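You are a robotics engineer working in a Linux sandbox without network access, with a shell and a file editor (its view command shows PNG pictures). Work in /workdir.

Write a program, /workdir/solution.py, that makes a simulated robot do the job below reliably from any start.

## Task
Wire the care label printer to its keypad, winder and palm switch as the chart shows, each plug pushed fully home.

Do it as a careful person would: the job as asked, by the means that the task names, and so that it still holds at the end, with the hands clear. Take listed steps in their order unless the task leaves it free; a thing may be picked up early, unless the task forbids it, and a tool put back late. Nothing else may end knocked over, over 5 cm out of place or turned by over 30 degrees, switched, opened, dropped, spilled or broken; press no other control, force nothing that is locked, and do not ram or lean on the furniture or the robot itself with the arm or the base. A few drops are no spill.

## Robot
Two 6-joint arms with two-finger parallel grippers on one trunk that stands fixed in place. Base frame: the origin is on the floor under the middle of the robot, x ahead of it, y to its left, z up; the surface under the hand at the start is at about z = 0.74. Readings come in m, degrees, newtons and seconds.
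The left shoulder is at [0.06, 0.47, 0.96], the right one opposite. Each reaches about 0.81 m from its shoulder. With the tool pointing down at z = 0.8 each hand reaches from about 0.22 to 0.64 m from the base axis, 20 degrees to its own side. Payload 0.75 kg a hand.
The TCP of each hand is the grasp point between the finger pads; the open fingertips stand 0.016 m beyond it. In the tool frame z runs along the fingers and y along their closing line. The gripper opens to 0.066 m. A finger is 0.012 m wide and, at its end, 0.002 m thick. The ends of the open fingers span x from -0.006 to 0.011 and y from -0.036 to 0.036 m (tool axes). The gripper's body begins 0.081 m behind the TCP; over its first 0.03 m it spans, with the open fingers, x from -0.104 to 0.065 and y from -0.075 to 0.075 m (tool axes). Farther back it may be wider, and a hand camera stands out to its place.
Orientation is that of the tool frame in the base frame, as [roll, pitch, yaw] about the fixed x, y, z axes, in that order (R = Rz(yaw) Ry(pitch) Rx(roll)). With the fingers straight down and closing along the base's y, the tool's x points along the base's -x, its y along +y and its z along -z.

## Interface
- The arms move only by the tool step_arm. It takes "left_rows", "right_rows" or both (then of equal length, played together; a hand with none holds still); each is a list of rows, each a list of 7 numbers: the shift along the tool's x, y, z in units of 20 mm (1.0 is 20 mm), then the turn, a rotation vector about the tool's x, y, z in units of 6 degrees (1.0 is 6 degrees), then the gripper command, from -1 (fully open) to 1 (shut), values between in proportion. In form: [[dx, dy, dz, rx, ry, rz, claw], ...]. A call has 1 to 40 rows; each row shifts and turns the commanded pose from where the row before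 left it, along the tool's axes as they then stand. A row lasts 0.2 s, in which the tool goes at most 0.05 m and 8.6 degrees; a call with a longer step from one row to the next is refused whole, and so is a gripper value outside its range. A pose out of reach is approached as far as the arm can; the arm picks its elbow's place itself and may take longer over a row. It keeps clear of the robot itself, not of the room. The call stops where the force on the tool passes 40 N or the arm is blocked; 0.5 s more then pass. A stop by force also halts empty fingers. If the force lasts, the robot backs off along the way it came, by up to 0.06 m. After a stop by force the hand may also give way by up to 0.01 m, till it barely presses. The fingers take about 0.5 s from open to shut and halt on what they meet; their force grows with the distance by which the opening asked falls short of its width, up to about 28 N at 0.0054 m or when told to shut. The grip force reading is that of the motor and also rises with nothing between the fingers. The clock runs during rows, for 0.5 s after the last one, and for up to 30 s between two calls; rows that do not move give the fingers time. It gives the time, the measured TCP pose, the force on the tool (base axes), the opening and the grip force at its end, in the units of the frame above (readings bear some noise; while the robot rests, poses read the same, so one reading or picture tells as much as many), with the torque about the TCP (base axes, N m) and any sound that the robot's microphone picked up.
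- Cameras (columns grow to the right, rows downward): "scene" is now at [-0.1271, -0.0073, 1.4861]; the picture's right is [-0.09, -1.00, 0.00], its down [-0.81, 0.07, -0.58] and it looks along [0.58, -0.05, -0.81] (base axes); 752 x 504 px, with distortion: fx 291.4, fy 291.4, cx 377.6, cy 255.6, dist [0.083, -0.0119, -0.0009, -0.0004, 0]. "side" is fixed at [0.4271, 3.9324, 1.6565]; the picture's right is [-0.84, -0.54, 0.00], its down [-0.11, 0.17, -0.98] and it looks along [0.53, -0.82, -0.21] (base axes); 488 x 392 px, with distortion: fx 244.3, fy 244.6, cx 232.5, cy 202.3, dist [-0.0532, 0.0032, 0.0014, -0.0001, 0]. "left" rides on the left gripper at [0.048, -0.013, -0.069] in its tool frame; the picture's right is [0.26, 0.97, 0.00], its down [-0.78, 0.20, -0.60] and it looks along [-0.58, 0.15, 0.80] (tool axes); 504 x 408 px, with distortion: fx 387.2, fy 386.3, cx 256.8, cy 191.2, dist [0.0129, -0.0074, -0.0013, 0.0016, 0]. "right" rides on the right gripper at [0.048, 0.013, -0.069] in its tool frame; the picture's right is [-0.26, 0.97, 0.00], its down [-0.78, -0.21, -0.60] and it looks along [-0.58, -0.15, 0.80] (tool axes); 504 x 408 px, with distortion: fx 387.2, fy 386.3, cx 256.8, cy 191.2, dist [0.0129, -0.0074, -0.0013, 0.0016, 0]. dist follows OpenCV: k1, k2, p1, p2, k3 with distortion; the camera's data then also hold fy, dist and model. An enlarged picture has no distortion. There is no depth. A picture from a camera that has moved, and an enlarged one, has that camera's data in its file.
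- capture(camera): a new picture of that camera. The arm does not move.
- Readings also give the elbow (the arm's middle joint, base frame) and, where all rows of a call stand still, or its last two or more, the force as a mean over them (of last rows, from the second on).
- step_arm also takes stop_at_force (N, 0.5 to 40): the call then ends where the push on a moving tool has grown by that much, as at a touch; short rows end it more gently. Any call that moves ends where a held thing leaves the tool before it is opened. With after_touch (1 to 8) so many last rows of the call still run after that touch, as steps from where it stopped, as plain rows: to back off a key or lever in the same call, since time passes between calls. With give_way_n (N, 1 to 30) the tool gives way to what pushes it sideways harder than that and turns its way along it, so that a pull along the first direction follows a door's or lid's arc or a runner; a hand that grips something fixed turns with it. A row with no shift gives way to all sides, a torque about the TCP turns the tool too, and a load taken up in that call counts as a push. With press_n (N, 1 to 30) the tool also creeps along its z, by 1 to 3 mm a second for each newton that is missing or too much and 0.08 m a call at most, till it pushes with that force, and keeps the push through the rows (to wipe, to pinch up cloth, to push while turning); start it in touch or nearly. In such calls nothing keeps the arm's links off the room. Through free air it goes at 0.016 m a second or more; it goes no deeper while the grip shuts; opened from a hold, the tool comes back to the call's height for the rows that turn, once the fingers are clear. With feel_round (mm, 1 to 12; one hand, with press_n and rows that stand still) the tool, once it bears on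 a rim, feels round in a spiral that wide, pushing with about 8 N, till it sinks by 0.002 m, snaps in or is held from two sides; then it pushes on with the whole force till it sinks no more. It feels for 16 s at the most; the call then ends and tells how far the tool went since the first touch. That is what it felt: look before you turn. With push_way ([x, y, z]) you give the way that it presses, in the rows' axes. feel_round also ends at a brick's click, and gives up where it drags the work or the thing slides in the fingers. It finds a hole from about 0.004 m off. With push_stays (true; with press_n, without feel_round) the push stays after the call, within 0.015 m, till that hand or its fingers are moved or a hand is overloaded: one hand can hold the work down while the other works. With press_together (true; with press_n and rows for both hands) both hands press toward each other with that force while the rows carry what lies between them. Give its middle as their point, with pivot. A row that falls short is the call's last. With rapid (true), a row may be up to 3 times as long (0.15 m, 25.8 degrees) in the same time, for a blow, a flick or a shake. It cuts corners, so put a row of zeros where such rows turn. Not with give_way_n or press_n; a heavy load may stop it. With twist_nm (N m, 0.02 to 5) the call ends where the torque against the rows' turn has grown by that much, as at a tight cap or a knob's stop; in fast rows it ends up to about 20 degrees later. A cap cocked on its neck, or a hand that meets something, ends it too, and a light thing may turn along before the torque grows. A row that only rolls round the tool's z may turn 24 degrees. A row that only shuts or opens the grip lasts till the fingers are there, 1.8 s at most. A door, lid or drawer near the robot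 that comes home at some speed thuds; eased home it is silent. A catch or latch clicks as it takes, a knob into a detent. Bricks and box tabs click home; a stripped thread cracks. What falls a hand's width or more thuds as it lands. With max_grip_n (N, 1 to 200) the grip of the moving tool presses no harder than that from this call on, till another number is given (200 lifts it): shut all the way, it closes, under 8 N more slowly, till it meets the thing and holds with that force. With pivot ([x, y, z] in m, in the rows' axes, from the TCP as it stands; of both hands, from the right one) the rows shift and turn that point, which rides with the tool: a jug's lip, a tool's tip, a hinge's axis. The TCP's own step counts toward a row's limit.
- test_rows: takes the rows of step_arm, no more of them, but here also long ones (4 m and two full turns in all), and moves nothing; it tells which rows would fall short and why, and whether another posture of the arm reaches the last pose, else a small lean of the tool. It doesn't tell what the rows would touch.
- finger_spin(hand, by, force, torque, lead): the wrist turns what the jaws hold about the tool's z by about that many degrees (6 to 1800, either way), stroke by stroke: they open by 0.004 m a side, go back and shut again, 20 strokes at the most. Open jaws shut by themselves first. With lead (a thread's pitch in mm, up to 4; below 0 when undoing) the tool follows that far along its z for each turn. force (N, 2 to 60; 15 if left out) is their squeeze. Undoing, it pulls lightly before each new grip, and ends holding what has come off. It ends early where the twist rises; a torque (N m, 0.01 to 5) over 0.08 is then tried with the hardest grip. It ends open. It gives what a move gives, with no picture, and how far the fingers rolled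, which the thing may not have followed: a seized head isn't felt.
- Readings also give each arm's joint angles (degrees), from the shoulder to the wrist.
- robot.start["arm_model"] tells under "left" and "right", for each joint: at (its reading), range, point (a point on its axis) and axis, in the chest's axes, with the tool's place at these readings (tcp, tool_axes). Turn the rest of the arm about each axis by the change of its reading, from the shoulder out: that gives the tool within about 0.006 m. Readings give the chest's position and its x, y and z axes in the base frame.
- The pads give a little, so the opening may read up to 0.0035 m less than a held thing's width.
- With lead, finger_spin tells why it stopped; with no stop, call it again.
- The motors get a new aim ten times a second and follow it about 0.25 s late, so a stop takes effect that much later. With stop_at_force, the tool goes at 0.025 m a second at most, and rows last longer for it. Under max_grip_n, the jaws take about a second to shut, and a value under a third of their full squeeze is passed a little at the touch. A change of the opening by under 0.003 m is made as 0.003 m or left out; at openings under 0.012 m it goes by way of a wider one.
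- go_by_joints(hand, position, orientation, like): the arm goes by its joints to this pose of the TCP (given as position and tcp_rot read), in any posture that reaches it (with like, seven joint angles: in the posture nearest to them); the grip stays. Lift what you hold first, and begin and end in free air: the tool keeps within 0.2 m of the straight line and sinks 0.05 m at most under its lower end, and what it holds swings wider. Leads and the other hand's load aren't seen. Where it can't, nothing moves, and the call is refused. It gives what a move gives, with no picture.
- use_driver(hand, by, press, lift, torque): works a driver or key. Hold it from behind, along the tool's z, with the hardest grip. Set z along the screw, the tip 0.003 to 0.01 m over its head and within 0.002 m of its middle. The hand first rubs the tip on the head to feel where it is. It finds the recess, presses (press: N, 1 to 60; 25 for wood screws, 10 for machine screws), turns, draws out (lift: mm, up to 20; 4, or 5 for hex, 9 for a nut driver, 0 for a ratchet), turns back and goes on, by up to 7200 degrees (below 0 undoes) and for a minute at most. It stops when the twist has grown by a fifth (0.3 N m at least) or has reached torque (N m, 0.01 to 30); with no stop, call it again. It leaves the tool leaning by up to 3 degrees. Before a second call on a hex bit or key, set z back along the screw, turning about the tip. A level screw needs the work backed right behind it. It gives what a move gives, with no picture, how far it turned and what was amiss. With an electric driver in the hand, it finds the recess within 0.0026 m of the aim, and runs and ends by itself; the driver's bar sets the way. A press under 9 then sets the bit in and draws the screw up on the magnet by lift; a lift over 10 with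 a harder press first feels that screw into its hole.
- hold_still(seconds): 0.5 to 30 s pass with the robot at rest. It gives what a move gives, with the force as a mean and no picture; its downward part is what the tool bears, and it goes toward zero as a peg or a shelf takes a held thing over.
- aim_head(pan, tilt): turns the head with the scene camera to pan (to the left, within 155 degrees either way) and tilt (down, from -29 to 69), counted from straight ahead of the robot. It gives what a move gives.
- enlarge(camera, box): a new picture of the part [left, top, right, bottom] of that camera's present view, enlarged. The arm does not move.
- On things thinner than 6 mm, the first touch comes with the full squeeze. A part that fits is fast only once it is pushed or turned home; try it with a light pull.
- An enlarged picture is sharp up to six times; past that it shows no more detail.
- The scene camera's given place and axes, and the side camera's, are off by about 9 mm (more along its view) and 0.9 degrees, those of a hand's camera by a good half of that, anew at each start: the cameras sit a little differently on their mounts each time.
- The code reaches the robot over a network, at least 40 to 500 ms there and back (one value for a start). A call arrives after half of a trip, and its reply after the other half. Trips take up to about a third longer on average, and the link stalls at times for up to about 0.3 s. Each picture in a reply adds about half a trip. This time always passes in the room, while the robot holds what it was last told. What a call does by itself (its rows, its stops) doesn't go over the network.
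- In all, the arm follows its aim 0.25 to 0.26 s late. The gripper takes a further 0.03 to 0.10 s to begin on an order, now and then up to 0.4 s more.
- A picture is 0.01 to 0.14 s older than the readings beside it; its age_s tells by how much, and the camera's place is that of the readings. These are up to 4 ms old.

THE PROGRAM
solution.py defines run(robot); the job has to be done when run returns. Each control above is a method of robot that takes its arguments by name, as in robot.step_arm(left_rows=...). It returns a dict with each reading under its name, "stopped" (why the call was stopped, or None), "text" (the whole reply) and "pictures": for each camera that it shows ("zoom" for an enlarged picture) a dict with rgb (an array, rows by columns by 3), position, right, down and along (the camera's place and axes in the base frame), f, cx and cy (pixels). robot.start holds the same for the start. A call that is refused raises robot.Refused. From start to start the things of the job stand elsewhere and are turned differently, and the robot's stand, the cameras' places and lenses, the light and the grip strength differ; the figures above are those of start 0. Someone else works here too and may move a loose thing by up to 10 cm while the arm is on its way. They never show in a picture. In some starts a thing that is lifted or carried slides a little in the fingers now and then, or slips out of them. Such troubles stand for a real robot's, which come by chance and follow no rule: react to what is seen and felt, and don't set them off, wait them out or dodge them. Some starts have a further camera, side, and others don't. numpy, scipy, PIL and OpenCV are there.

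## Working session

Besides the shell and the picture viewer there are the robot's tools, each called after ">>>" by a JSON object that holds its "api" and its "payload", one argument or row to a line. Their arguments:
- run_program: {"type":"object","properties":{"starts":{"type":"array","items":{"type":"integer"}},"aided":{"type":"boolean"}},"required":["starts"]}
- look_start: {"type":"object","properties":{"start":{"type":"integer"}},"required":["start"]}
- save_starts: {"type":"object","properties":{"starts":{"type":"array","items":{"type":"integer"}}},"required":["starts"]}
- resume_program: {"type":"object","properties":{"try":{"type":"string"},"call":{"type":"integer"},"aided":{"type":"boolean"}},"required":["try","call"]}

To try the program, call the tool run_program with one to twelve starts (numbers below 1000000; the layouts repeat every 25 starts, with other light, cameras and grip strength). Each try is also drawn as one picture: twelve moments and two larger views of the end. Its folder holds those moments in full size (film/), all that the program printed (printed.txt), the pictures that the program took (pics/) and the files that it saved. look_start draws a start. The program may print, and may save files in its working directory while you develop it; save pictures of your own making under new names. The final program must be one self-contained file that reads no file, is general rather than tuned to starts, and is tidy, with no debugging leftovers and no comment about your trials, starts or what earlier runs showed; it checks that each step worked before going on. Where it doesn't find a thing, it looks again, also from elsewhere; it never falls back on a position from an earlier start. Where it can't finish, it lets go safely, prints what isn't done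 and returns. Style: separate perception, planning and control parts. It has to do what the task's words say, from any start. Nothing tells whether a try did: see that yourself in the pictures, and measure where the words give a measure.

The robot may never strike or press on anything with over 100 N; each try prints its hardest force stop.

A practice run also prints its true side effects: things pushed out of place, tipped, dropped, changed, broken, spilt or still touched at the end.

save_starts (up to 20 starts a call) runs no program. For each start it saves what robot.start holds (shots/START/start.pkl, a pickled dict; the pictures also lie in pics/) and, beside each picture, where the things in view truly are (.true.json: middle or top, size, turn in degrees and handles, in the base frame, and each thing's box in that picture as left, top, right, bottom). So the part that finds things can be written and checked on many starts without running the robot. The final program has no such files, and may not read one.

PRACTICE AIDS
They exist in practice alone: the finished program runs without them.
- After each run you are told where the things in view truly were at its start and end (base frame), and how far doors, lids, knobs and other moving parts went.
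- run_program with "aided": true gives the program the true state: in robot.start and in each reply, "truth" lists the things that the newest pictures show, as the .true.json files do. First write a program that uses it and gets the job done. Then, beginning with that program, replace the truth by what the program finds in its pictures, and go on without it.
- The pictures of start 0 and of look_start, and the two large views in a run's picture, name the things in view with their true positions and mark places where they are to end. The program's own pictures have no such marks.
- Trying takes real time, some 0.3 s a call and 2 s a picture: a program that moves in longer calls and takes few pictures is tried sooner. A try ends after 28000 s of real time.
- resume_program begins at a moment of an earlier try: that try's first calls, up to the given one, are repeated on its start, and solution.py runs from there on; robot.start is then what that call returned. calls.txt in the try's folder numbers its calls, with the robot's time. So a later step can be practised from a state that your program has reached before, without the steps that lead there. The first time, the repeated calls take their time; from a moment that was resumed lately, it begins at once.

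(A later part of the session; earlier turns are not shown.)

```bash
cd /workdir && cat src/60_arm.py src/65_eye.py src/70_planning.py
```

```text
# ======================================================================================
# Control: one arm with its gripper and camera
# ======================================================================================

class Trouble(Exception):
    """A step did not work."""


STIFFNESS = np.array([55, 230, 260, 50, 130, 9])    # of the joints, in N m a radian


def friction(joints):
    """By how much each joint trails a slowly moving command."""
    shoulder = np.clip(0.48 + 0.0105 * joints[1] / DEG, 0.35, 1.1)
    return np.array([0.15, shoulder, 0.43, 0.18, 0.22, 0.18]) * DEG


def sag(joints):
    """By how much the arm's weight takes each joint past its command."""
    return np.array([0, friction(joints)[1] + 0.3 * DEG, 0.35 * DEG, 0, 0, 0])


class Arm:
    """Moves the tool to true poses. The joints trail their command by their friction, so the
    command is made to lead each joint in the direction that it has to go."""

    def __init__(self, robot, side):
        self.robot, self.side = robot, side
        start = robot.start
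        chest = pose_of(np.eye(3), np.round(start["chest position"], 3))
        self.kinematics = Kinematics(start["arm_model"][side], chest)
        self._read(start)
        view = start["pictures"][side]
        axes = Rotation.from_matrix(np.transpose([view["right"], view["down"], view["along"]]))
        camera = pose_of(axes.as_matrix(), view["position"])
        self.calibration = Calibration(self.kinematics,
                                       inv(camera) @ self.kinematics.forward(self.joints))
        self.view_size = np.array(np.shape(view["rgb"])[1::-1])
        self.view_lens = view["f"], np.array([view["cx"], view["cy"]])
        self.lead = np.zeros(6)     # by how much the command is ahead of the joints
        self.opening = FULL_GAP
        self.heard = set()          # the sounds so far; whoever waits for one takes it out first
        inward = -35 * OUTWARD[side]
        self.working_joints = np.radians([inward, 20, 100, 0, 45, inward])

    def _read(self, reply):
        side = self.side
        rotation = Rotation.from_euler("xyz", reply[side + "_tcp_rot"], degrees=True).as_matrix()
        rounded = np.radians(reply[side + "_joint angles"])[Kinematics.USED]
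        exact = self.kinematics.inverse(pose_of(rotation, reply[side + "_position"]), rounded)
        self.joints = rounded if exact is None else exact
        self.gap = reply[side + "_finger_gap"]
        self.force = np.array(reply[side + "_ft_force"])

    @property
    def camera(self):
        return self.calibration.camera(self.joints)

    @property
    def tool(self):
        return self.camera @ self.calibration.fingers

    def look(self, zoom=1.0, at=None):
        """A picture, enlarged round a point of the base frame."""
        middle = self.view_size / 2
        if at is not None:
            point = apply(inv(self.camera), at)
            middle = self.view_lens[0] * point[:2] / point[2] + self.view_lens[1]
        half = self.view_size / 2 / zoom
        middle = np.clip(middle, half, self.view_size - half)
        box = [int(round(edge)) for edge in np.r_[middle - half, middle + half]]
        return Picture(self.robot.enlarge(camera=self.side, box=box)["pictures"]["zoom"])

    def _step(self, steps):
        claw = 1 - 2 * self.opening / FULL_GAP
        rows = [[*map(float, step / spread(0.02, 6 * DEG)), claw] for step in steps]
        reply = self.robot.step_arm(**{self.side + "_rows": rows})
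        self._read(reply)
        for line in reply["text"].splitlines():
            if line.startswith("heard"):
                self.heard.update(sound for sound in ("snap", "pop") if sound in line)
        return reply

    def play(self, commands):
        """Commands a series of joint angles, a row for each."""
        poses = [self.kinematics.forward(q - sag(q)) for q in [self.joints + self.lead, *commands]]
        steps = []
        for before, pose in zip(poses, poses[1:]):
            way = to_twist(inv(before) @ pose)
            parts = 1 + int(max(norm(way[:3]) / 0.045, norm(way[3:]) / (8 * DEG)))
            steps += [way / parts] * parts
        for first in range(0, len(steps), 40):
            stopped = self._step(steps[first:first + 40])["stopped"]
            if stopped:
                self.lead = sag(self.joints)
                raise Trouble(f"the {self.side} arm {stopped}")
        self.lead = commands[-1] - self.joints

    def route(self, poses):
        """The joints for a series of poses."""
        route = [self.joints]
        for pose in poses:
            route.append(self.calibration.joints_for(pose, route[-1]))
            if route[-1] is None:
                raise Trouble(f"the {self.side} hand cannot reach a pose")
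        return np.array(route[1:])

    def leads(self, route, lead):
        """For each step of a route, the lead that makes up for the joints' friction."""
        leads = [lead]
        for before, joints in zip(route, route[1:]):
            most = friction(joints)
            leads.append(np.clip(leads[-1] + 30 * (joints - before), -most, most))
        return np.array(leads[1:])

    def move(self, goal, step=0.03):
        """Goes straight to a pose, slowing toward the ends of the way."""
        start = self.tool
        way = to_twist(inv(start) @ goal)
        count = np.clip(np.ceil(1.5 * max(norm(way[:3]) / step, norm(way[3:]) / (6 * DEG))), 2, 38)
        shares = np.linspace(0, 1, int(count) + 1)
        route = self.route([start @ from_twist(way * s * s * (3 - 2 * s)) for s in shares])
        leads = self.leads(route, self.lead)
        commands = list(route[1:] + leads)
        self.play(commands + commands[-1:])
        running = np.abs(route[-1] - route[len(route) // 2]) > 1.0 * DEG
        self.lead = self.lead + 0.35 * running * (leads[-1] - self.lead)
        self._bound_lead()

    def _bound_lead(self):
        """In free air no joint rests much farther from its command than its friction allows."""
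        most = friction(self.joints) + 0.3 * DEG
        self.lead = np.clip(self.lead, -most, most)

    def nudge(self, step):
        """Turns the joints by small angles."""
        way = np.sign(step)
        lead = way * np.maximum(way * self.lead, 0.8 * friction(self.joints))
        command = self.joints + step + np.where(step == 0, self.lead, lead)
        before = self.joints, self.lead
        self.play(np.linspace(self.joints + self.lead, command, 3)[1:])
        self._bound_lead()
        note("nudge", self.side, *before, step, command, self.joints)

    def nudge_point(self, point, target, least):
        """Takes a point of the tool toward a place near by, with the wrist at rest."""
        here = apply(self.tool, point)
        slope = self.kinematics.jacobian(self.joints, here)[:3, :3]
        step = np.linalg.solve(slope, target - here)
        step[np.abs(step) * norm(slope, axis=0) < least] = 0
        self.nudge(np.r_[step, 0, 0, 0])

    def settle(self, goal, point, within, tries=12):
        """Brings a point of the tool to `within` (along each of the base's axes) of where it
        is at the goal. The wrist, which moves by jerks, is used only for larger turns."""
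        target = apply(goal, point)
        for count in range(tries):
            here = apply(self.tool, point)
            tilt = to_twist(goal @ inv(self.tool))[3:]
            if norm(tilt) > 1.2 * DEG:
                slope = self.kinematics.jacobian(self.joints, here)
                self.nudge(np.linalg.solve(slope.T @ slope + 1e-4 * np.eye(6),
                                           slope.T @ np.r_[target - here, tilt]))
            elif np.all(np.abs(target - here) < within):
                return count
            else:
                self.nudge_point(point, target, 0.4 * np.min(within))
        return tries

    def push(self, poses, point, way, force):
        """Leads the tool through poses along `way` while one of its points pushes with a force:
        each joint's command is further ahead by what its share of that load bends it."""
        route = self.route(poses)
        slope = self.kinematics.jacobian(route[-1], apply(poses[-1], point))
        ahead = np.sign(np.linalg.solve(slope, np.r_[way, 0, 0, 0])) * friction(route[0])
        self.play(route[1:] + self.leads(route, ahead) + slope[:3].T @ force / STIFFNESS)

    def relax(self):
        """Takes the command back to the joints, so that the tool pushes no more."""
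        self.play(np.linspace(self.joints + self.lead, self.joints, 4)[1:])

    def set_gap(self, opening):
        self.opening = opening
        self.play([self.joints + self.lead] * 4)


# ======================================================================================
# Perception through one hand's camera
# ======================================================================================

class Eye:
    """What an arm's camera makes out from where it is. Poses are in the base frame."""

    FINDERS = {device: FaceFinder(device) for device in (PRINTER, WINDER, KEYPAD)}

    def __init__(self, arm, faces):
        self.arm, self.calibration = arm, arm.calibration
        self.faces = faces      # where either camera saw each device last

    def _look(self, zoom=1.0, at=None):
        picture = self.arm.look(zoom, at)
        gap = self.arm.gap + (MM if self.arm.opening == 0 else 0)   # the pads give a little
        picture.hidden = finger_shapes(picture, self.calibration.fingers, gap)
        return picture

    def _take_in(self, device, guess, picture, doubt, reaches, least):
        """Fits a face and learns from it. Gives the marks seen, or None if they are too few."""
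        fit = self.FINDERS[device].fit(picture, inv(self.arm.camera) @ guess, doubt, reaches)
        note("face", device.name, least, fit and len(fit[2]), fit and inv(guess) @ self.arm.camera @ fit[0])
        if not fit or len(fit[2]) < least:
            return None
        self.calibration.observe(self.arm.joints, device, *fit[:2])
        self.faces[device] = self.calibration.face(device)
        return fit[2]

    def sight(self, device):
        """Looks for a device's face where it was last seen, and then all over the picture.
        Gives the marks seen on it, or None."""
        picture, camera = self._look(), self.arm.camera

        def guesses():
            if device in self.calibration.slots:
                yield self.calibration.face(device), 3
            ahead = camera[:3, 3] + camera[:3, 2] * (DEVICE_ROW_X - camera[0, 3]) / camera[0, 2]
            around = np.array([*ahead[:2], BENCH_Z + SOCKET_HEIGHT])
            depths, yaws = np.arange(-0.14, 0.141, 0.02), np.arange(-45, 46, 9) * DEG
            for face in self.FINDERS[device].search(picture, camera, around, depths, yaws)[:4]:
                yield camera @ face, 5

        for guess, least in guesses():
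            marks = self._take_in(device, guess, picture, spread(0.01, 5 * DEG), (6, 3, 1.2, 0.8),
                                  least)
            if marks is not None:
                return marks
        note("no sight", device.name)
        return None

    def glimpse(self, device):
        """Takes in the little of a face that shows round a held plug, if it is there."""
        return self._take_in(device, self.calibration.face(device), self._look(),
                             spread(4 * MM, 0.7 * DEG), (3, 1.2, 0.8), 2) is not None

    def _close_up(self, plug, pose):
        return PlugFinder(self._look(1.4, apply(pose, (-0.012, 0, 0))), plug)

    def _fit(self, finder, guesses, search, doubt, least, with_pin=True):
        """The best fit, or None if less than the share `least` of its outline agrees."""
        camera = self.arm.camera
        guesses = [inv(camera) @ guess for guess in guesses]
        pose, share = finder.fit(guesses, search, doubt, with_pin)
        note("plug", share, inv(guesses[0]) @ pose, finder, pose, self)
        return camera @ pose if share > least else None

    def plugs_on_bench(self, plug):
        finder = PlugFinder(self._look(), plug)
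        found = finder.on_bench(self.arm.camera)
        for pose in found: note("found", 1.0, pose, finder, inv(self.arm.camera) @ pose, self)
        return found

    def plug_near(self, plug, pose):
        """A plug that should lie at about this pose, or None."""
        guesses = [turned(pose, z=yaw * DEG) for yaw in (0, -12, 12)]
        return self._fit(self._close_up(plug, pose), guesses, (10, 10, 0), ON_BENCH, 0.6)

    def plug_in_hand(self, plug, pose):
        """A held plug that had this pose and may have slid or swung since, or None."""
        finder = self._close_up(plug, pose)
        seen = self._fit(finder, [pose], (3, 0, 3), IN_HAND, 0.8)
        if seen is None:
            guesses = [turned(pose, y=pitch * DEG) for pitch in sorted(range(-40, 41, 4), key=abs)]
            seen = self._fit(finder, guesses, (7, 0, 7), IN_HAND, 0.65)
        return seen

    def plug_in_socket(self, plug, socket):
        """A plug that is in a socket, straight or, if it is barely in, drooping; or None."""
        finder, pin = self._close_up(plug, socket @ shift(-plug.pin_length / 3)), plug.pin_length
        seen = self._fit(finder, [socket @ shift(-pin / 2)], (int(pin / 2 / MM) + 2, 1, 0),
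                         IN_SOCKET, 0.6, with_pin=False)
        if seen is None:
            guesses = [socket @ turn(y=-droop * DEG, z=yaw * DEG) @ shift(4 * MM - pin)
                       for droop in (4, 8, 12, 16) for yaw in (0, -5, 5)]
            seen = self._fit(finder, guesses, (3, 1, 1), 2 * IN_SOCKET, 0.6, with_pin=False)
        return seen


# ======================================================================================
# Planning: what goes where, and the hand's poses for it
# ======================================================================================

@dataclass(frozen=True, eq=False)
class Link:
    """One plug, the socket that the chart gives it and the hand on that side."""
    plug: Plug
    device: Device
    label: str
    side: str

    def socket(self, face):
        return face @ self.device.socket(self.label)

    def __str__(self):
        return f"{self.plug.colour} plug in {self.label} of the {self.device.name}"


# The chart, lead by lead; a lead's left socket comes first.
CHART = (
    (Link(BLACK, KEYPAD, "OUT", "left"), Link(BLACK, PRINTER, "DATA", "right")),
    (Link(BLUE, PRINTER, "WINDER", "right"), Link(BLUE, WINDER, "IN", "right")),
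    (Link(RED, PRINTER, "SWITCH", "right"),),
)

# Where along the bench each device is looked for, in this order.
SEARCH_Y = {KEYPAD: (0.1, 0.22, 0.0), PRINTER: (-0.14, -0.02, -0.26), WINDER: (-0.37, -0.49, -0.25)}

OUTWARD = {"left": 1, "right": -1}
GRIP_POINT = np.array([2.3, 0, 12.3]) * MM   # between the pads, in the tool's frame
CARRY_Z = BENCH_Z + 0.075
TRAVEL_Z = BENCH_Z + 0.12
ROCKING_POINT = {"round": -17 * MM, "flat": 4 * MM}   # along the plug's x


def upright(pitch):
    """The tool pointing down and, by `pitch` degrees, ahead."""
    return turn(y=np.pi - pitch * DEG)


def at_height(pose, z):
    return shift(z=z - pose[2, 3]) @ pose


def parking(side):
    return level((0.33, 0.36 * OUTWARD[side], BENCH_Z + 0.26), 0) @ upright(5)


def view_of(arm, target, yaw, pitch, distance):
    """The tool's pose from which its camera looks at a point."""
    camera = inv(arm.calibration.fingers)
    return level(target, yaw) @ upright(pitch) @ shift(*-camera[:3, 3] - distance * camera[:3, 2])


def ease(arm, poses):
    """How far, in degrees, the arm stays from being stretched and its wrist from being
    straight at these poses of the tool and on the way to them; below 0 where it won't do."""
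    worst = 25.0
    for pose in poses + [at_height(pose, TRAVEL_Z) for pose in poses if pose[2, 3] < TRAVEL_Z]:
        joints = arm.calibration.joints_for(pose, arm.working_joints)
        if joints is None:
            return -np.inf
        _, shoulder, elbow, _, wrist, _ = joints / DEG
        worst = min(worst, 2 * (68.5 - shoulder), elbow - 25, wrist + 7)
    return worst


def choose_grip(arm, plug_poses, liked=22, along=0.0, pitches=range(16, 45, 2)):
    """The tool's pose, in the plug's frame, with which the arm best holds a plug in all these
    poses, or None. It is `along` ahead of the plug's middle, and pitched near to `liked`."""
    def grip(pitch):
        return shift(along) @ PLUG_MIDDLE @ upright(pitch) @ shift(*-GRIP_POINT)

    merits = {pitch: ease(arm, [pose @ grip(pitch) for pose in plug_poses]) for pitch in pitches}
    usable = [pitch for pitch in pitches if merits[pitch] > 0]
    return grip(max(usable, key=lambda p: merits[p] - 0.5 * abs(p - liked))) if usable else None


def grip_is_sound(grip):
    """Whether the tool, at this pose in a plug's frame, has it well between the pads, with
    enough of it standing out for the fingers to stay off a device."""
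    along, _, up = apply(inv(PLUG_MIDDLE) @ grip, GRIP_POINT)
    return (abs(along) < 11 * MM and abs(up) < 5 * MM
            and apply(grip, FINGER_OUTLINE)[:, 0].max() < -5 * MM)


def rocking_stroke(plug, depth, stride, rocking):
    """The poses, in its socket's frame, of a plug that goes on by a stride and is rocked up,
    down and sideways so that it does not bind."""
    pivot = shift(ROCKING_POINT[plug.kind])
    shares = np.linspace(0, 1, 9)
    return [shift(depth + stride * share) @ pivot
            @ turn(y=2 * rocking * np.sin(phase), z=rocking * np.sin(2 * phase)) @ inv(pivot)
            for share, phase in zip(shares, 2 * np.pi * shares)]


def in_order(links, sockets, plugs):
    """A lead's two links, the one first that leaves the lead most slack to its other plug."""
    boots = [[apply(pose, (-0.046, 0, 0)) for pose in poses] for poses in (sockets, plugs)]
    spans = [norm(boots[0][k] - boots[1][1 - k]) for k in (0, 1)]
    return links if spans[0] <= spans[1] else links[::-1]


def clear_of(faces, pose, goal, reach):
    """The two poses drawn back so far that a tip `reach` ahead of them passes in front of
    the devices on the way from one to the other."""
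    ends = np.array([apply(p, (reach, 0, 0)) for p in (pose, goal)])
    tips = np.linspace(*ends, 20)
    back = 0.0
    for device, face in faces.items():
        local = apply(inv(face), tips)
        before = np.abs(local[:, 1]) < device.width / 2 * MM + 0.025
        back = max(back, np.max(local[before, 0] + 0.012, initial=0))
    return shift(-back) @ pose, shift(-back) @ goal


def overhang(plug, pose, sockets):
    """How far a plug on the bench reaches in under the plugs in these sockets; 0 if it doesn't."""
    ends = [apply(inv(socket) @ pose, [(plug.pin_length, 0, 0), (0, 0, 0), (-0.034, 0, 0)])
            for socket in sockets]
    return max([0.0] + [x + 0.052 for x, y, _ in itertools.chain(*ends) if abs(y) < 0.035])


def lies_loose(pose, camera, faces, sockets):
    """Whether what looks like a plug on the bench is neither a part of a device nor a plug in
    one of these sockets."""
    middle = (pose @ PLUG_MIDDLE)[:3, 3]
    ray = (middle - camera[:3, 3]) / norm(middle - camera[:3, 3])
    for device, face in faces.items():
        x, y, _ = apply(inv(face), middle)
        if x > -0.005 and abs(y) < device.width / 2 * MM + 0.03:
            return False
    return all(norm(np.cross((socket @ PLUG_MIDDLE)[:3, 3] - camera[:3, 3], ray)) > 0.014
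               for socket in sockets)
```

```bash
cd /workdir && cat src/80_hand.py
```

```text
# ======================================================================================
# Control: what a hand does with devices and plugs
# ======================================================================================

OPEN_GAP = 0.034
MOST_PUSH = 19      # newtons


class Hand:
    """An arm that is led by its camera."""

    def __init__(self, robot, side, faces):
        self.arm = Arm(robot, side)
        self.eye = Eye(self.arm, faces)
        self.calibration = self.arm.calibration
        self.plug = None        # the plug in the fingers
        self.held = None        # its pose in the camera's frame
        self.way_back = None    # the tool's pose at which it would lie on the bench again
        self.engaged = False    # whether a socket holds it as well
        self.knows_fingers = False

    def travel(self, goal):
        """Goes to a pose over whatever lies on the bench."""
        arm = self.arm
        if norm(goal[:2, 3] - arm.tool[:2, 3]) > 0.04:
            if arm.tool[2, 3] < TRAVEL_Z - 0.015:
                arm.move(at_height(arm.tool, TRAVEL_Z))
            if goal[2, 3] < TRAVEL_Z - 0.015:
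                arm.move(at_height(goal, TRAVEL_Z))
        arm.move(goal)

    def park(self):
        if norm((self.arm.tool - parking(self.arm.side))[:3, 3]) > 0.03:
            self.travel(parking(self.arm.side))

    def go_to_view(self, target, yaw, pitch, distance):
        """Points the camera at a place, if the arm can."""
        goal = view_of(self.arm, target, yaw, pitch, distance)
        can = ease(self.arm, [goal]) > 4
        if can:
            self.travel(goal)
        return can

    # ---- finding things

    def find_fingers(self):
        """Learns how the camera sits, from the fingers seen against the bench."""
        arm = self.arm
        for x, y in ((0.36, 0.25), (0.33, 0.35), (0.4, 0.15), (0.3, 0.2)):
            self.travel(view_of(arm, (x, y * OUTWARD[arm.side], BENCH_Z), 0, -10, 0.3))
            views = []
            for opening in (0.04, FULL_GAP):
                arm.set_gap(opening)
                views.append((arm.look(), arm.gap))
            fingers, share = fit_fingers(views, self.calibration.fingers)
            note("fingers", share, inv(self.calibration.fingers) @ fingers)
            if share > 0.6:
                self.calibration.fingers, self.knows_fingers = fingers, True
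                return
        raise Trouble(f"the {arm.side} camera does not make out its fingers")

    def find_device(self, device):
        """Looks along the bench for a device, and then at its face from near by."""
        if not self.knows_fingers:
            self.find_fingers()
        for pitch, y in itertools.product((20, 8), SEARCH_Y[device]):
            if (self.go_to_view((DEVICE_ROW_X, y, BENCH_Z + SOCKET_HEIGHT), 0, pitch, 0.28)
                    and self.eye.sight(device) is not None):
                break
        else:
            raise Trouble(f"the {device.name} is not to be seen")
        for yaw, pitch in ((-10, 10), (12, 25)):
            face = self.calibration.face(device)
            if self.go_to_view(face[:3, 3], heading(face) + yaw * DEG, pitch, 0.2):
                self.eye.sight(device)

    def socket(self, link):
        return link.socket(self.calibration.face(link.device))

    def inspect(self, link):
        """Looks at a socket. Gives the pose of the plug in it, or None if it is empty."""
        hole = link.device.socket(link.label)[1:3, 3] / MM
        if link.device not in self.calibration.slots:
            self.find_device(link.device)
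        for aside, pitch in ((0, 12), (0, 24), (15, 18), (30, 24), (-15, 18), (15, 36)):
            socket = self.socket(link)
            yaw = heading(socket) - aside * OUTWARD[self.arm.side] * DEG
            if not self.go_to_view(apply(socket, (-0.01, 0, 0)), yaw, pitch, 0.15):
                continue
            marks = self.eye.sight(link.device)
            if marks is None:
                self.find_device(link.device)
                continue
            pose = self.eye.plug_in_socket(link.plug, self.socket(link))
            if pose is not None or norm(marks - hole, axis=1).min() < 1:
                note("inspect", link, None if pose is None else inv(self.socket(link)) @ pose)
                return pose
        raise Trouble("the socket is not to be made out")

    # ---- holding a plug

    @property
    def carried(self):
        return self.arm.camera @ self.held

    def holding_at(self, pose):
        """The tool's pose at which the held plug has this one."""
        return pose @ inv(self.held) @ self.calibration.fingers

    def in_tool(self, point):
        """A point of the held plug, in the tool's frame."""
        return apply(inv(self.calibration.fingers) @ self.held, point)

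    def tip_offset(self, link):
        """Where the held plug's tip is in the socket's frame."""
        return apply(inv(self.socket(link)) @ self.carried, (self.plug.pin_length, 0, 0))

    def check_hold(self):
        """Measures anew how the plug lies in the fingers."""
        if not 0.012 < self.arm.gap < 0.0205:
            raise Trouble("the plug is not rightly between the fingers")
        seen = self.eye.plug_in_hand(self.plug, self.carried)
        if seen is None or not grip_is_sound(inv(seen) @ self.arm.tool):
            raise Trouble("the plug has shifted in the fingers")
        self.held = inv(self.arm.camera) @ seen

    def take(self, plug, pose, grip):
        """Comes down on a plug, looking again at each stage, and shuts the fingers on it."""
        arm, in_socket = self.arm, pose[2, 3] > BENCH_Z + SOCKET_HEIGHT / 2
        self.travel(pose @ grip @ shift(z=-0.06))
        arm.set_gap(OPEN_GAP)
        for distance in (0.022, 0.002):
            pose = self.eye.plug_near(plug, pose)
            if pose is None:
                raise Trouble("the plug is no longer where it was")
            pose = pose if in_socket else laid_flat(pose)
            arm.move(pose @ grip @ shift(z=-distance), 0.015)
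        arm.settle(pose @ grip, GRIP_POINT, np.array([1.5, 1.5, 1.0]) * MM)
        seen = self.eye.plug_near(plug, pose)
        if seen is None or norm((inv(pose) @ seen)[:2, 3]) > 4 * MM:
            raise Trouble("the plug is not between the open fingers")
        self.plug, self.held, self.engaged = plug, inv(arm.camera) @ seen, in_socket
        self.way_back = laid_flat(pose @ shift(-0.06)) @ grip if in_socket else arm.tool
        arm.set_gap(0)
        self.check_hold()

    def draw_back(self, distance):
        """Takes the held plug toward the robot, just over the bench."""
        self.way_back = shift(-distance) @ self.way_back
        self.arm.move(shift(z=6 * MM) @ self.arm.tool, 0.01)
        self.arm.move(shift(z=6 * MM) @ self.way_back, 0.01)

    def carry(self, goal):
        """Lifts the held plug and takes it to over the tool's goal, clear of the devices."""
        arm = self.arm
        lifted = at_height(self.carried, CARRY_Z)
        over = at_height(goal @ inv(self.holding_at(np.eye(4))), CARRY_Z)
        arm.move(self.holding_at(lifted), 0.02)
        for pose in clear_of(self.eye.faces, lifted, over, self.plug.pin_length):
            if norm(to_twist(inv(self.carried) @ pose)[:3]) > 8 * MM:
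                arm.move(self.holding_at(pose), 0.02)

    def let_go(self):
        arm = self.arm
        self.plug = None
        arm.relax()
        arm.set_gap(OPEN_GAP)
        arm.move(at_height(shift(-0.005) @ arm.tool, max(TRAVEL_Z, arm.tool[2, 3])), 0.02)
        arm.set_gap(FULL_GAP)

    def put_down(self, link):
        """Frees the hand. A plug that no socket holds is first laid back on the bench."""
        arm = self.arm
        try:
            if self.plug and arm.gap > 0.004 and not self.engaged:
                arm.relax()
                back = -self.tip_offset(link)[0] - 0.015
                if back < 0 and self.carried[2, 3] > BENCH_Z + 0.02:
                    arm.move(self.holding_at(self.carried @ shift(max(back, -0.06))), 0.01)
                if norm(arm.tool[:2, 3] - self.way_back[:2, 3]) > 0.01:
                    self.carry(self.way_back)
                arm.move(shift(z=2 * MM) @ self.way_back, 0.015)
        finally:
            self.let_go()

    # ---- plugging in

    def before_socket(self, link, distance):
        """The tool's pose with the pin's tip a distance before its socket."""
        return self.holding_at(self.socket(link) @ shift(-self.plug.pin_length - distance))

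    def line_up(self, link, distance):
        """Holds the pin's tip a distance before its socket, and looks at both."""
        self.arm.move(self.before_socket(link, distance), 0.01)
        seen = self.eye.glimpse(link.device)
        self.check_hold()
        return seen

    def bring(self, link):
        self.carry(self.before_socket(link, 0.022))
        self.check_hold()
        if not self.line_up(link, 0.022):
            raise Trouble(f"the {link.device.name} is no longer where it was")

    def stroke(self, socket, force, stride, rocking, bearing=0.0):
        """Pushes the held plug on along a socket's axis."""
        kind, depth = self.plug.kind, (inv(socket) @ self.carried)[0, 3]
        poses = [self.holding_at(socket @ pose)
                 for pose in rocking_stroke(self.plug, depth, stride, rocking)]
        push = socket[:3, :3] @ (force, 0, -bearing * force)
        self.arm.push(poses, self.in_tool((min(ROCKING_POINT[kind], 0), 0, 0)), socket[:3, 0], push)

    def push_home(self, link, bearing):
        """Pushes, harder whenever the plug stalls, till it snaps home; the share `bearing` of
        the push is added downward. Gives False if the pin has missed its socket."""
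        arm, socket = self.arm, self.socket(link)
        note("STATE push", link)
        force, stride = 2.0, 2 * MM
        arm.heard.discard("snap")
        while force < MOST_PUSH:
            before = self.tip_offset(link)[0]
            self.stroke(socket, force, stride, 1 * DEG, bearing if force > 4 else 0)
            note("push", force, stride * 1000, "snap" in arm.heard, inv(socket) @ self.carried @ shift(self.plug.pin_length), arm.force)
            depth, *aside = self.tip_offset(link)
            self.engaged = force > 4 and depth > 0.25 * MM * force
            if "snap" in arm.heard:
                self.engaged = True
                self.stroke(socket, 0.8 * force, 0.5 * MM, 0.5 * DEG)
                note("last", inv(socket) @ self.carried @ shift(self.plug.pin_length))
                return True
            if depth < 0.25 * MM * force or depth < 3 * MM and norm(aside) > 3 * MM:
                return False
            if depth > self.plug.pin_length + 6 * MM or norm(aside) > 6 * MM:
                raise Trouble(f"the plug slips or the {link.device.name} gives way")
            if depth - before < 1 * MM:
                force += 3 if force < 7 else 1.5
            stride = np.clip(depth - before + 0.5 * MM, 0.5 * MM, 4 * MM if force < 7 else 2 * MM)
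        raise Trouble("the plug does not go home")

    def insert(self, link, bearing):
        """Starts the pin in its socket, aiming anew after each miss, and pushes it home."""
        arm, tip = self.arm, self.plug.pin_length
        spots = iter(np.array([(1.2, 0), (-1.2, 0), (0, 1.5), (0, -1.5), (2.4, 0), (-2.4, 0)]) * MM)
        spot, allowance = np.zeros(2), np.zeros(2)
        for _ in range(7):
            self.line_up(link, 11 * MM)
            note("STATE enter", link)
            aim = self.socket(link) @ shift(0, *spot + allowance)
            goal = self.holding_at(aim @ shift(-tip - 2.5 * MM))
            arm.move(goal, 0.004)
            count = arm.settle(goal, self.in_tool((tip, 0, 0)), np.array([1.2, 0.9, 0.9]) * MM)
            note("settle", count, inv(self.socket(link)) @ self.carried @ shift(tip))
            self.stroke(aim, 0, 3 * MM - self.tip_offset(link)[0], 0)
            note("poke", inv(self.socket(link)) @ self.carried @ shift(tip), arm.force)
            drift = self.tip_offset(link)[1:] - spot
            if self.push_home(link, bearing):
                return
            arm.relax()
            if norm(drift) > 1.3 * MM:
                allowance = np.clip(allowance - 0.6 * drift, -2 * MM, 2 * MM)
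            else:
                spot = next(spots, spot)
        raise Trouble("the pin does not find its socket")
```

```bash
cd /workdir && cat src/90_job.py; cat dev/debug.py; cat dev/build.sh; cat dev/sumlog.py
```

```text
# ======================================================================================
# The job
# ======================================================================================

TRIES = 9                       # for each plug
MOST_SLIDE = 0.032              # how far the pushes may move a device in all
BEARING_DOWN = {KEYPAD: 0.25}   # this share of the push, downward, keeps a light device in place


def note(*things):
    pass


class Job:
    def __init__(self, robot):
        self.faces = {}
        self.hands = {side: Hand(robot, side, self.faces) for side in OUTWARD}
        self.order = list(itertools.chain(*CHART))
        self.tries = Counter()
        self.slid = Counter()   # how far each device has given way
        self.pushed_at = {}     # where a device stood when it was last pushed on
        self.snapped = set()    # the links whose plug was heard to snap home
        self.done = set()       # the links whose plug was home when it was last seen
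        self.checked = set()    # those of them that were seen after the last plug was handled

    def use(self, side):
        """A hand, once the other one is out of its way."""
        for other, hand in self.hands.items():
            if other != side:
                hand.park()
        return self.hands[side]

    def filled_sockets(self):
        return [link.socket(self.faces[link.device]) for link in self.done]

    def survey(self, plug, count, near):
        """Up to `count` loose plugs of a kind, from left to right. The search starts at the
        y `near` and widens from there."""
        found = []
        for x, pitch in ((0.38, -10), (0.3, -18), (0.46, 10)):
            for y in sorted((0.26, 0.12, -0.05, -0.2, -0.35), key=lambda y: abs(y - near)):
                hand = self.use("left" if y > 0 else "right")
                hand.go_to_view((x, y, BENCH_Z), 0, pitch, 0.3)
                for pose in hand.eye.plugs_on_bench(plug):
                    if lies_loose(pose, hand.arm.camera, self.faces, self.filled_sockets()) and all(
                            norm(pose[:2, 3] - other[:2, 3]) > 0.02 for other in found):
                        found.append(laid_flat(pose))
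                if len(found) >= count:
                    return sorted(found, key=lambda pose: -pose[1, 3])
        return sorted(found, key=lambda pose: -pose[1, 3])

    def plan_order(self, lead):
        """Settles which of a lead's two plugs goes in first."""
        sockets = [link.socket(self.faces[link.device]) for link in lead]
        plugs = self.survey(lead[0].plug, 2, sockets[0][1, 3])
        if len(plugs) == 2:
            first = self.order.index(lead[0])
            self.order[first:first + 2] = in_order(lead, sockets, plugs)

    def fetch(self, link):
        """Finds a link's plug on the bench and takes it, each time by another part."""
        lead = next(lead for lead in CHART if link in lead)
        socket = self.hands[link.side].socket(link)
        plugs = self.survey(link.plug, sum(other not in self.done for other in lead), socket[1, 3])
        if not plugs:
            raise Trouble("no loose plug is to be seen")
        pose = plugs[0 if link is lead[0] else -1]
        hand = self.use(link.side)
        under = overhang(link.plug, pose, self.filled_sockets())
        along = (0, 0, -5 * MM, 5 * MM)[(self.tries[link] - 1) % 4]
        grip = choose_grip(hand.arm, [pose, socket], 44 if under else 22, along)
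        if grip is None:
            raise Trouble("the plug lies out of reach")
        hand.take(link.plug, pose, grip)
        if under:
            hand.draw_back(under)

    def is_home(self, link, pose):
        gap = -(inv(self.hands[link.side].socket(link)) @ pose)[0, 3]
        return gap < (2.5 * MM if link in self.snapped else 1.2 * MM)

    def attend(self, link):
        """Looks at a link's socket and does what is left to do there."""
        hand, device = self.use(link.side), link.device
        self.done.discard(link)
        pose = hand.inspect(link)
        if device in self.pushed_at:
            moved = norm((self.pushed_at.pop(device) - self.faces[device])[:2, 3])
            self.slid[device] += min(moved, 0.015) if moved > 2.5 * MM else 0
        if pose is not None and self.is_home(link, pose):
            self.done.add(link)
            self.checked.add(link)
            return
        if self.slid[device] > MOST_SLIDE:
            raise Trouble(f"the {device.name} would be pushed out of its place")
        self.checked.clear()
        self.snapped.discard(link)
        self.pushed_at[device] = self.faces[device]
        bearing = min(BEARING_DOWN.get(device, 0) + 30 * self.slid[device], 0.7)
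        try:
            if pose is None:
                self.fetch(link)
                hand.bring(link)
                hand.insert(link, bearing)
            else:
                hand.take(link.plug, pose, choose_grip(hand.arm, [hand.socket(link)]))
                if not hand.push_home(link, bearing):
                    hand.insert(link, bearing)
            self.snapped.add(link)
        finally:
            hand.calibration.loosen(device)
            hand.put_down(link)
            if "pop" in hand.arm.heard:
                hand.arm.heard.discard("pop")
                self.snapped &= {link}

    def next_link(self):
        """The link to attend to: one that is not done, taking turns after three tries, or else
        one that has not been seen since the last plug was handled."""
        waiting = [link for link in self.order
                   if link not in self.checked and self.tries[link] < TRIES]
        return min(waiting, default=None,
                   key=lambda link: (link in self.done, self.tries[link] // 3))

    def run(self):
        for side, device in (("left", KEYPAD), ("right", WINDER), ("right", PRINTER)):
            attempt(device.name, lambda: self.use(side).find_device(device))
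        for lead in CHART:
            if len(lead) == 2 and all(link.device in self.faces for link in lead):
                attempt("the leads", lambda: self.plan_order(lead))
        while link := self.next_link():
            self.tries[link] += 1
            attempt(link, lambda: self.attend(link))
            self.tries[link] -= link in self.done
        for side, hand in self.hands.items():
            attempt(f"the {side} hand", hand.park)
        for link in self.order:
            print("done:" if link in self.done else "NOT done:", link)


def attempt(subject, step):
    try:
        step()
    except Trouble as trouble:
        print(f"{subject}: {trouble}")


def run(robot):
    Job(robot).run()
# ---- development only
import pickle, os
np.set_printoptions(precision=1, suppress=True, linewidth=220)
import sys
CMD={};CALLS=[]
def read_pose(r,side): return pose_of(Rotation.from_euler('xyz',r[side+'_tcp_rot'],degrees=True).as_matrix(),r[side+'_position'])
class Rec:
    def __init__(s, robot):
        s.robot=robot;s.start=robot.start;s.Refused=robot.Refused;s.n=0;s.last=robot.start;s.truth=None
    def __getattr__(s,name):
        def f(**kw):
            r=getattr(s.robot,name)(**kw);s.n+=1
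            if name=='step_arm':
                for side in OUTWARD:
                    for row in kw.get(side+'_rows',[]):
                        CMD[side]=CMD.get(side,np.eye(4))@from_twist(np.array(row[:6])*spread(.02,6*DEG))
                    if side+'_rows' in kw:
                        if r.get('stopped'): CMD[side]=read_pose(r,side)
                        CALLS.append(dict(n=s.n,side=side,cmd=CMD[side],pose=read_pose(r,side),q=r[side+'_joint angles'],rows=kw[side+'_rows'],who=[sys._getframe(k).f_code.co_name for k in (3,4)],gap=r[side+'_finger_gap'],force=r[side+'_ft_force'],stopped=r.get('stopped')))
            if name=='go_by_joints':
                CMD[kw['hand']]=pose_of(Rotation.from_euler('xyz',kw['orientation'],degrees=True).as_matrix(),kw['position'])
                note('pinned',inv(CMD[kw['hand']])@read_pose(r,kw['hand']))
            if 'time' in r and name!='enlarge':
                s.last=r
                for l in r['text'].split('\n'):
                    if l.startswith('heard') or 'short' in l: note('   ',l)
                if r.get('stopped'): note('   stopped',r['stopped'])
            if r.get('truth'): s.truth=r['truth']
            return r
        return f
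REC=None;LOG=None;SHOTS=[];NUDGES=[];JOB=None
DEVS={d.name:d for d in (PRINTER,WINDER,KEYPAD)};PLUGS={p.colour:p for p in (BLACK,RED,BLUE)};LINKS=list(itertools.chain(*CHART))
def snapshot(link):
    S=dict(n=REC.n,link=LINKS.index(link),done=[LINKS.index(l) for l in JOB.done],snapped=[LINKS.index(l) for l in JOB.snapped],faces={d.name:f for d,f in JOB.faces.items()},hands={})
    for side,h in JOB.hands.items():
        a,c=h.arm,h.calibration
        S['hands'][side]=dict(plug=h.plug and h.plug.colour,held=h.held,taken=h.way_back,engaged=h.engaged,lead=a.lead,opening=a.opening,state=c.state,cov=c.covariance,fingers=c.fingers,last=c.last_joints,slots={d.name:v for d,v in c.slots.items()})
    os.makedirs('snap',exist_ok=True);pickle.dump(S,open(f'snap/{REC.n}.pkl','wb'))
def restore(robot,tr,n):
    global REC,LOG,JOB
    S=pickle.load(open(f'/workdir/runs/{tr}/snap/{n}.pkl','rb'));now=robot.start
    REC=Rec(robot);REC.start=pickle.load(open(f'/workdir/runs/{tr}/start.pkl','rb'));REC.n=n;LOG=open('log.txt','w')
    pickle.dump(REC.start,open('start.pkl','wb'))
    JOB=Job(REC);JOB.done={LINKS[k] for k in S['done']};JOB.snapped={LINKS[k] for k in S.get('snapped',[])};JOB.faces.update({DEVS[k]:v for k,v in S.get('faces',{}).items()})
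    for side,h in JOB.hands.items():
        a,c,s=h.arm,h.calibration,S['hands'][side]
        h.knows_fingers=True;h.engaged=s.get('engaged',False);h.plug=PLUGS.get(s['plug']);h.held=s['held'];h.way_back=s.get('taken');a.lead=s['lead'];a.opening=s['opening'];c.state=s['state'];c.covariance=s['cov'];c.fingers=s['fingers'];c.last_joints=s['last'];c.slots={DEVS[k]:v for k,v in s['slots'].items()}
        a._read(now)
    link=LINKS[S['link']];JOB.tries[link]=1
    return JOB,JOB.hands[link.side],link
def truth(*names):
    return [(t['name'],t['centre'],t['yaw'],t['tilt']) for t in (REC.truth or []) if any(n in t['name'] for n in names)]
def note(*things):
    out=[];things=list(things)
    if things[0]=='nudge': NUDGES.append([REC.n]+things[1:]);return
    if str(things[0]).startswith('STATE'): snapshot(things[1])
    if len(things)>4 and isinstance(things[-3],PlugFinder):
        F,pose,hand=things[-3:];things=things[:-3];P=F.picture;plug=F.plug
        im=cv2.resize(np.uint8(P.rgb)[...,::-1].copy(),None,fx=2,fy=2,interpolation=cv2.INTER_CUBIC);hid=P.hidden
        for h in hid: cv2.polylines(im,[np.int32(h*2+.5)],True,(255,0,255),1)
        try:
            for u in P.project(apply(pose,outline(P,plug,pose,True)[0])): cv2.circle(im,tuple(int(round(a*2+.5)) for a in u),1,(0,255,0),-1)
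        except Exception as e: pass
        os.makedirs('dbg',exist_ok=True);cv2.imwrite(f'dbg/{REC.n:03d}.jpg',im)
        SHOTS.append(dict(n=REC.n,tag=things[0],share=things[1],rgb=np.uint8(P.rgb),f=P.f,cx=P.lens[0,2],cy=P.lens[1,2],colour=plug.colour,pose=pose,camera=hand.arm.camera,fingers=hand.calibration.fingers,gap=hand.arm.gap,held=hand.arm.opening==0,truth=REC.truth,faces={d.name:hand.calibration.face(d) for d in hand.calibration.slots}))
    for t in things:
        if isinstance(t,np.ndarray) and t.shape==(4,4): t=to_twist(t)/spread(MM,DEG)
        if isinstance(t,float): t=round(t,2)
        out.append(str(t))
    LOG.write(f'{REC.n} {REC.last["time"]} '+' '.join(out)+'\n');LOG.flush()
_print=print
def print(*a): _print(*a);note('PRINT',*a)
def finish():
    pickle.dump(CALLS,open('cmds.pkl','wb'))
    pickle.dump(SHOTS,open('shots.pkl','wb'));pickle.dump(NUDGES,open('nudges.pkl','wb'))
def run(robot):
    global REC,LOG,JOB
    REC=Rec(robot);LOG=open('log.txt','w');pickle.dump(dict(robot.start),open('start.pkl','wb'))
    try:
        JOB=Job(REC)
        JOB.run()
    finally: finish()
#!/bin/bash
# build.sh [extra files] -> solution.py ; dev/core.py always holds src/* alone
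cd /workdir; cat src/*.py > dev/core.py; cat src/*.py "$@" > solution.py
import sys,re,glob
for d in sorted(sum([glob.glob(f'/workdir/runs/{a}*') for a in sys.argv[1:]],[])):
    print('==',d.split('/')[-1]);line='';L=open(d+'/log.txt').read().split('\n')
    for k,l in enumerate(L):
        w=l.replace('[',' ').replace(']',' ').split()
        if len(w)<3: continue
        t=w[2]
        if t=='inspect':
            if w[-1]!='None': line+=f' INSP({w[-6]},{w[-5]},{w[-4]},p{w[-2]})';print(line);line=''
            else: line+=('\n' if line else '')+f'{w[0]} {w[6]}:'
        elif t=='poke': line+=f' poke({w[3]},{w[4]},{w[5]})'
        elif t=='push':
            if w[5]=='True' or 'push' not in L[k+1]+L[k+2]: line+=f' F{w[3]}{"*" if w[5]=="True" else ""}@{w[0]}({w[6]},{w[7]},{w[8]})'
        elif t=='settle' and int(w[3])>5: line+=f' settle{w[3]}'
        elif t=='PRINT' and 'done' not in l: line+=' !!'+l.split(': ',1)[-1]+f'@{w[0]}'
        elif t in('stopped',) or (t=='heard:' and w[3]!='snap') or 'short' in l: line+=' !'+' '.join(w[2:9])+f'@{w[0]}'
        elif t=='no': line+=f' nosight@{w[0]}'
        elif t=='face' and w[4]=='2' and (w[5]=='None' or int(w[5])<2): line+=' noglimpse'
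        elif t=='face' and w[4]=='3' and w[5]!='None' and int(w[5])>2 and max(abs(float(a)) for a in w[6:8])>5 and int(w[0])>35: line+=f' moved({w[3]},{w[6]},{w[7]},{w[11]})@{w[0]}'
        elif t=='last': line+=f'>{w[3]}'
        elif t=='plug' and .4<float(w[3])<.85: line+=f' share{w[3]}@{w[0]}'
    print(line,L[-2].split()[:2])
```

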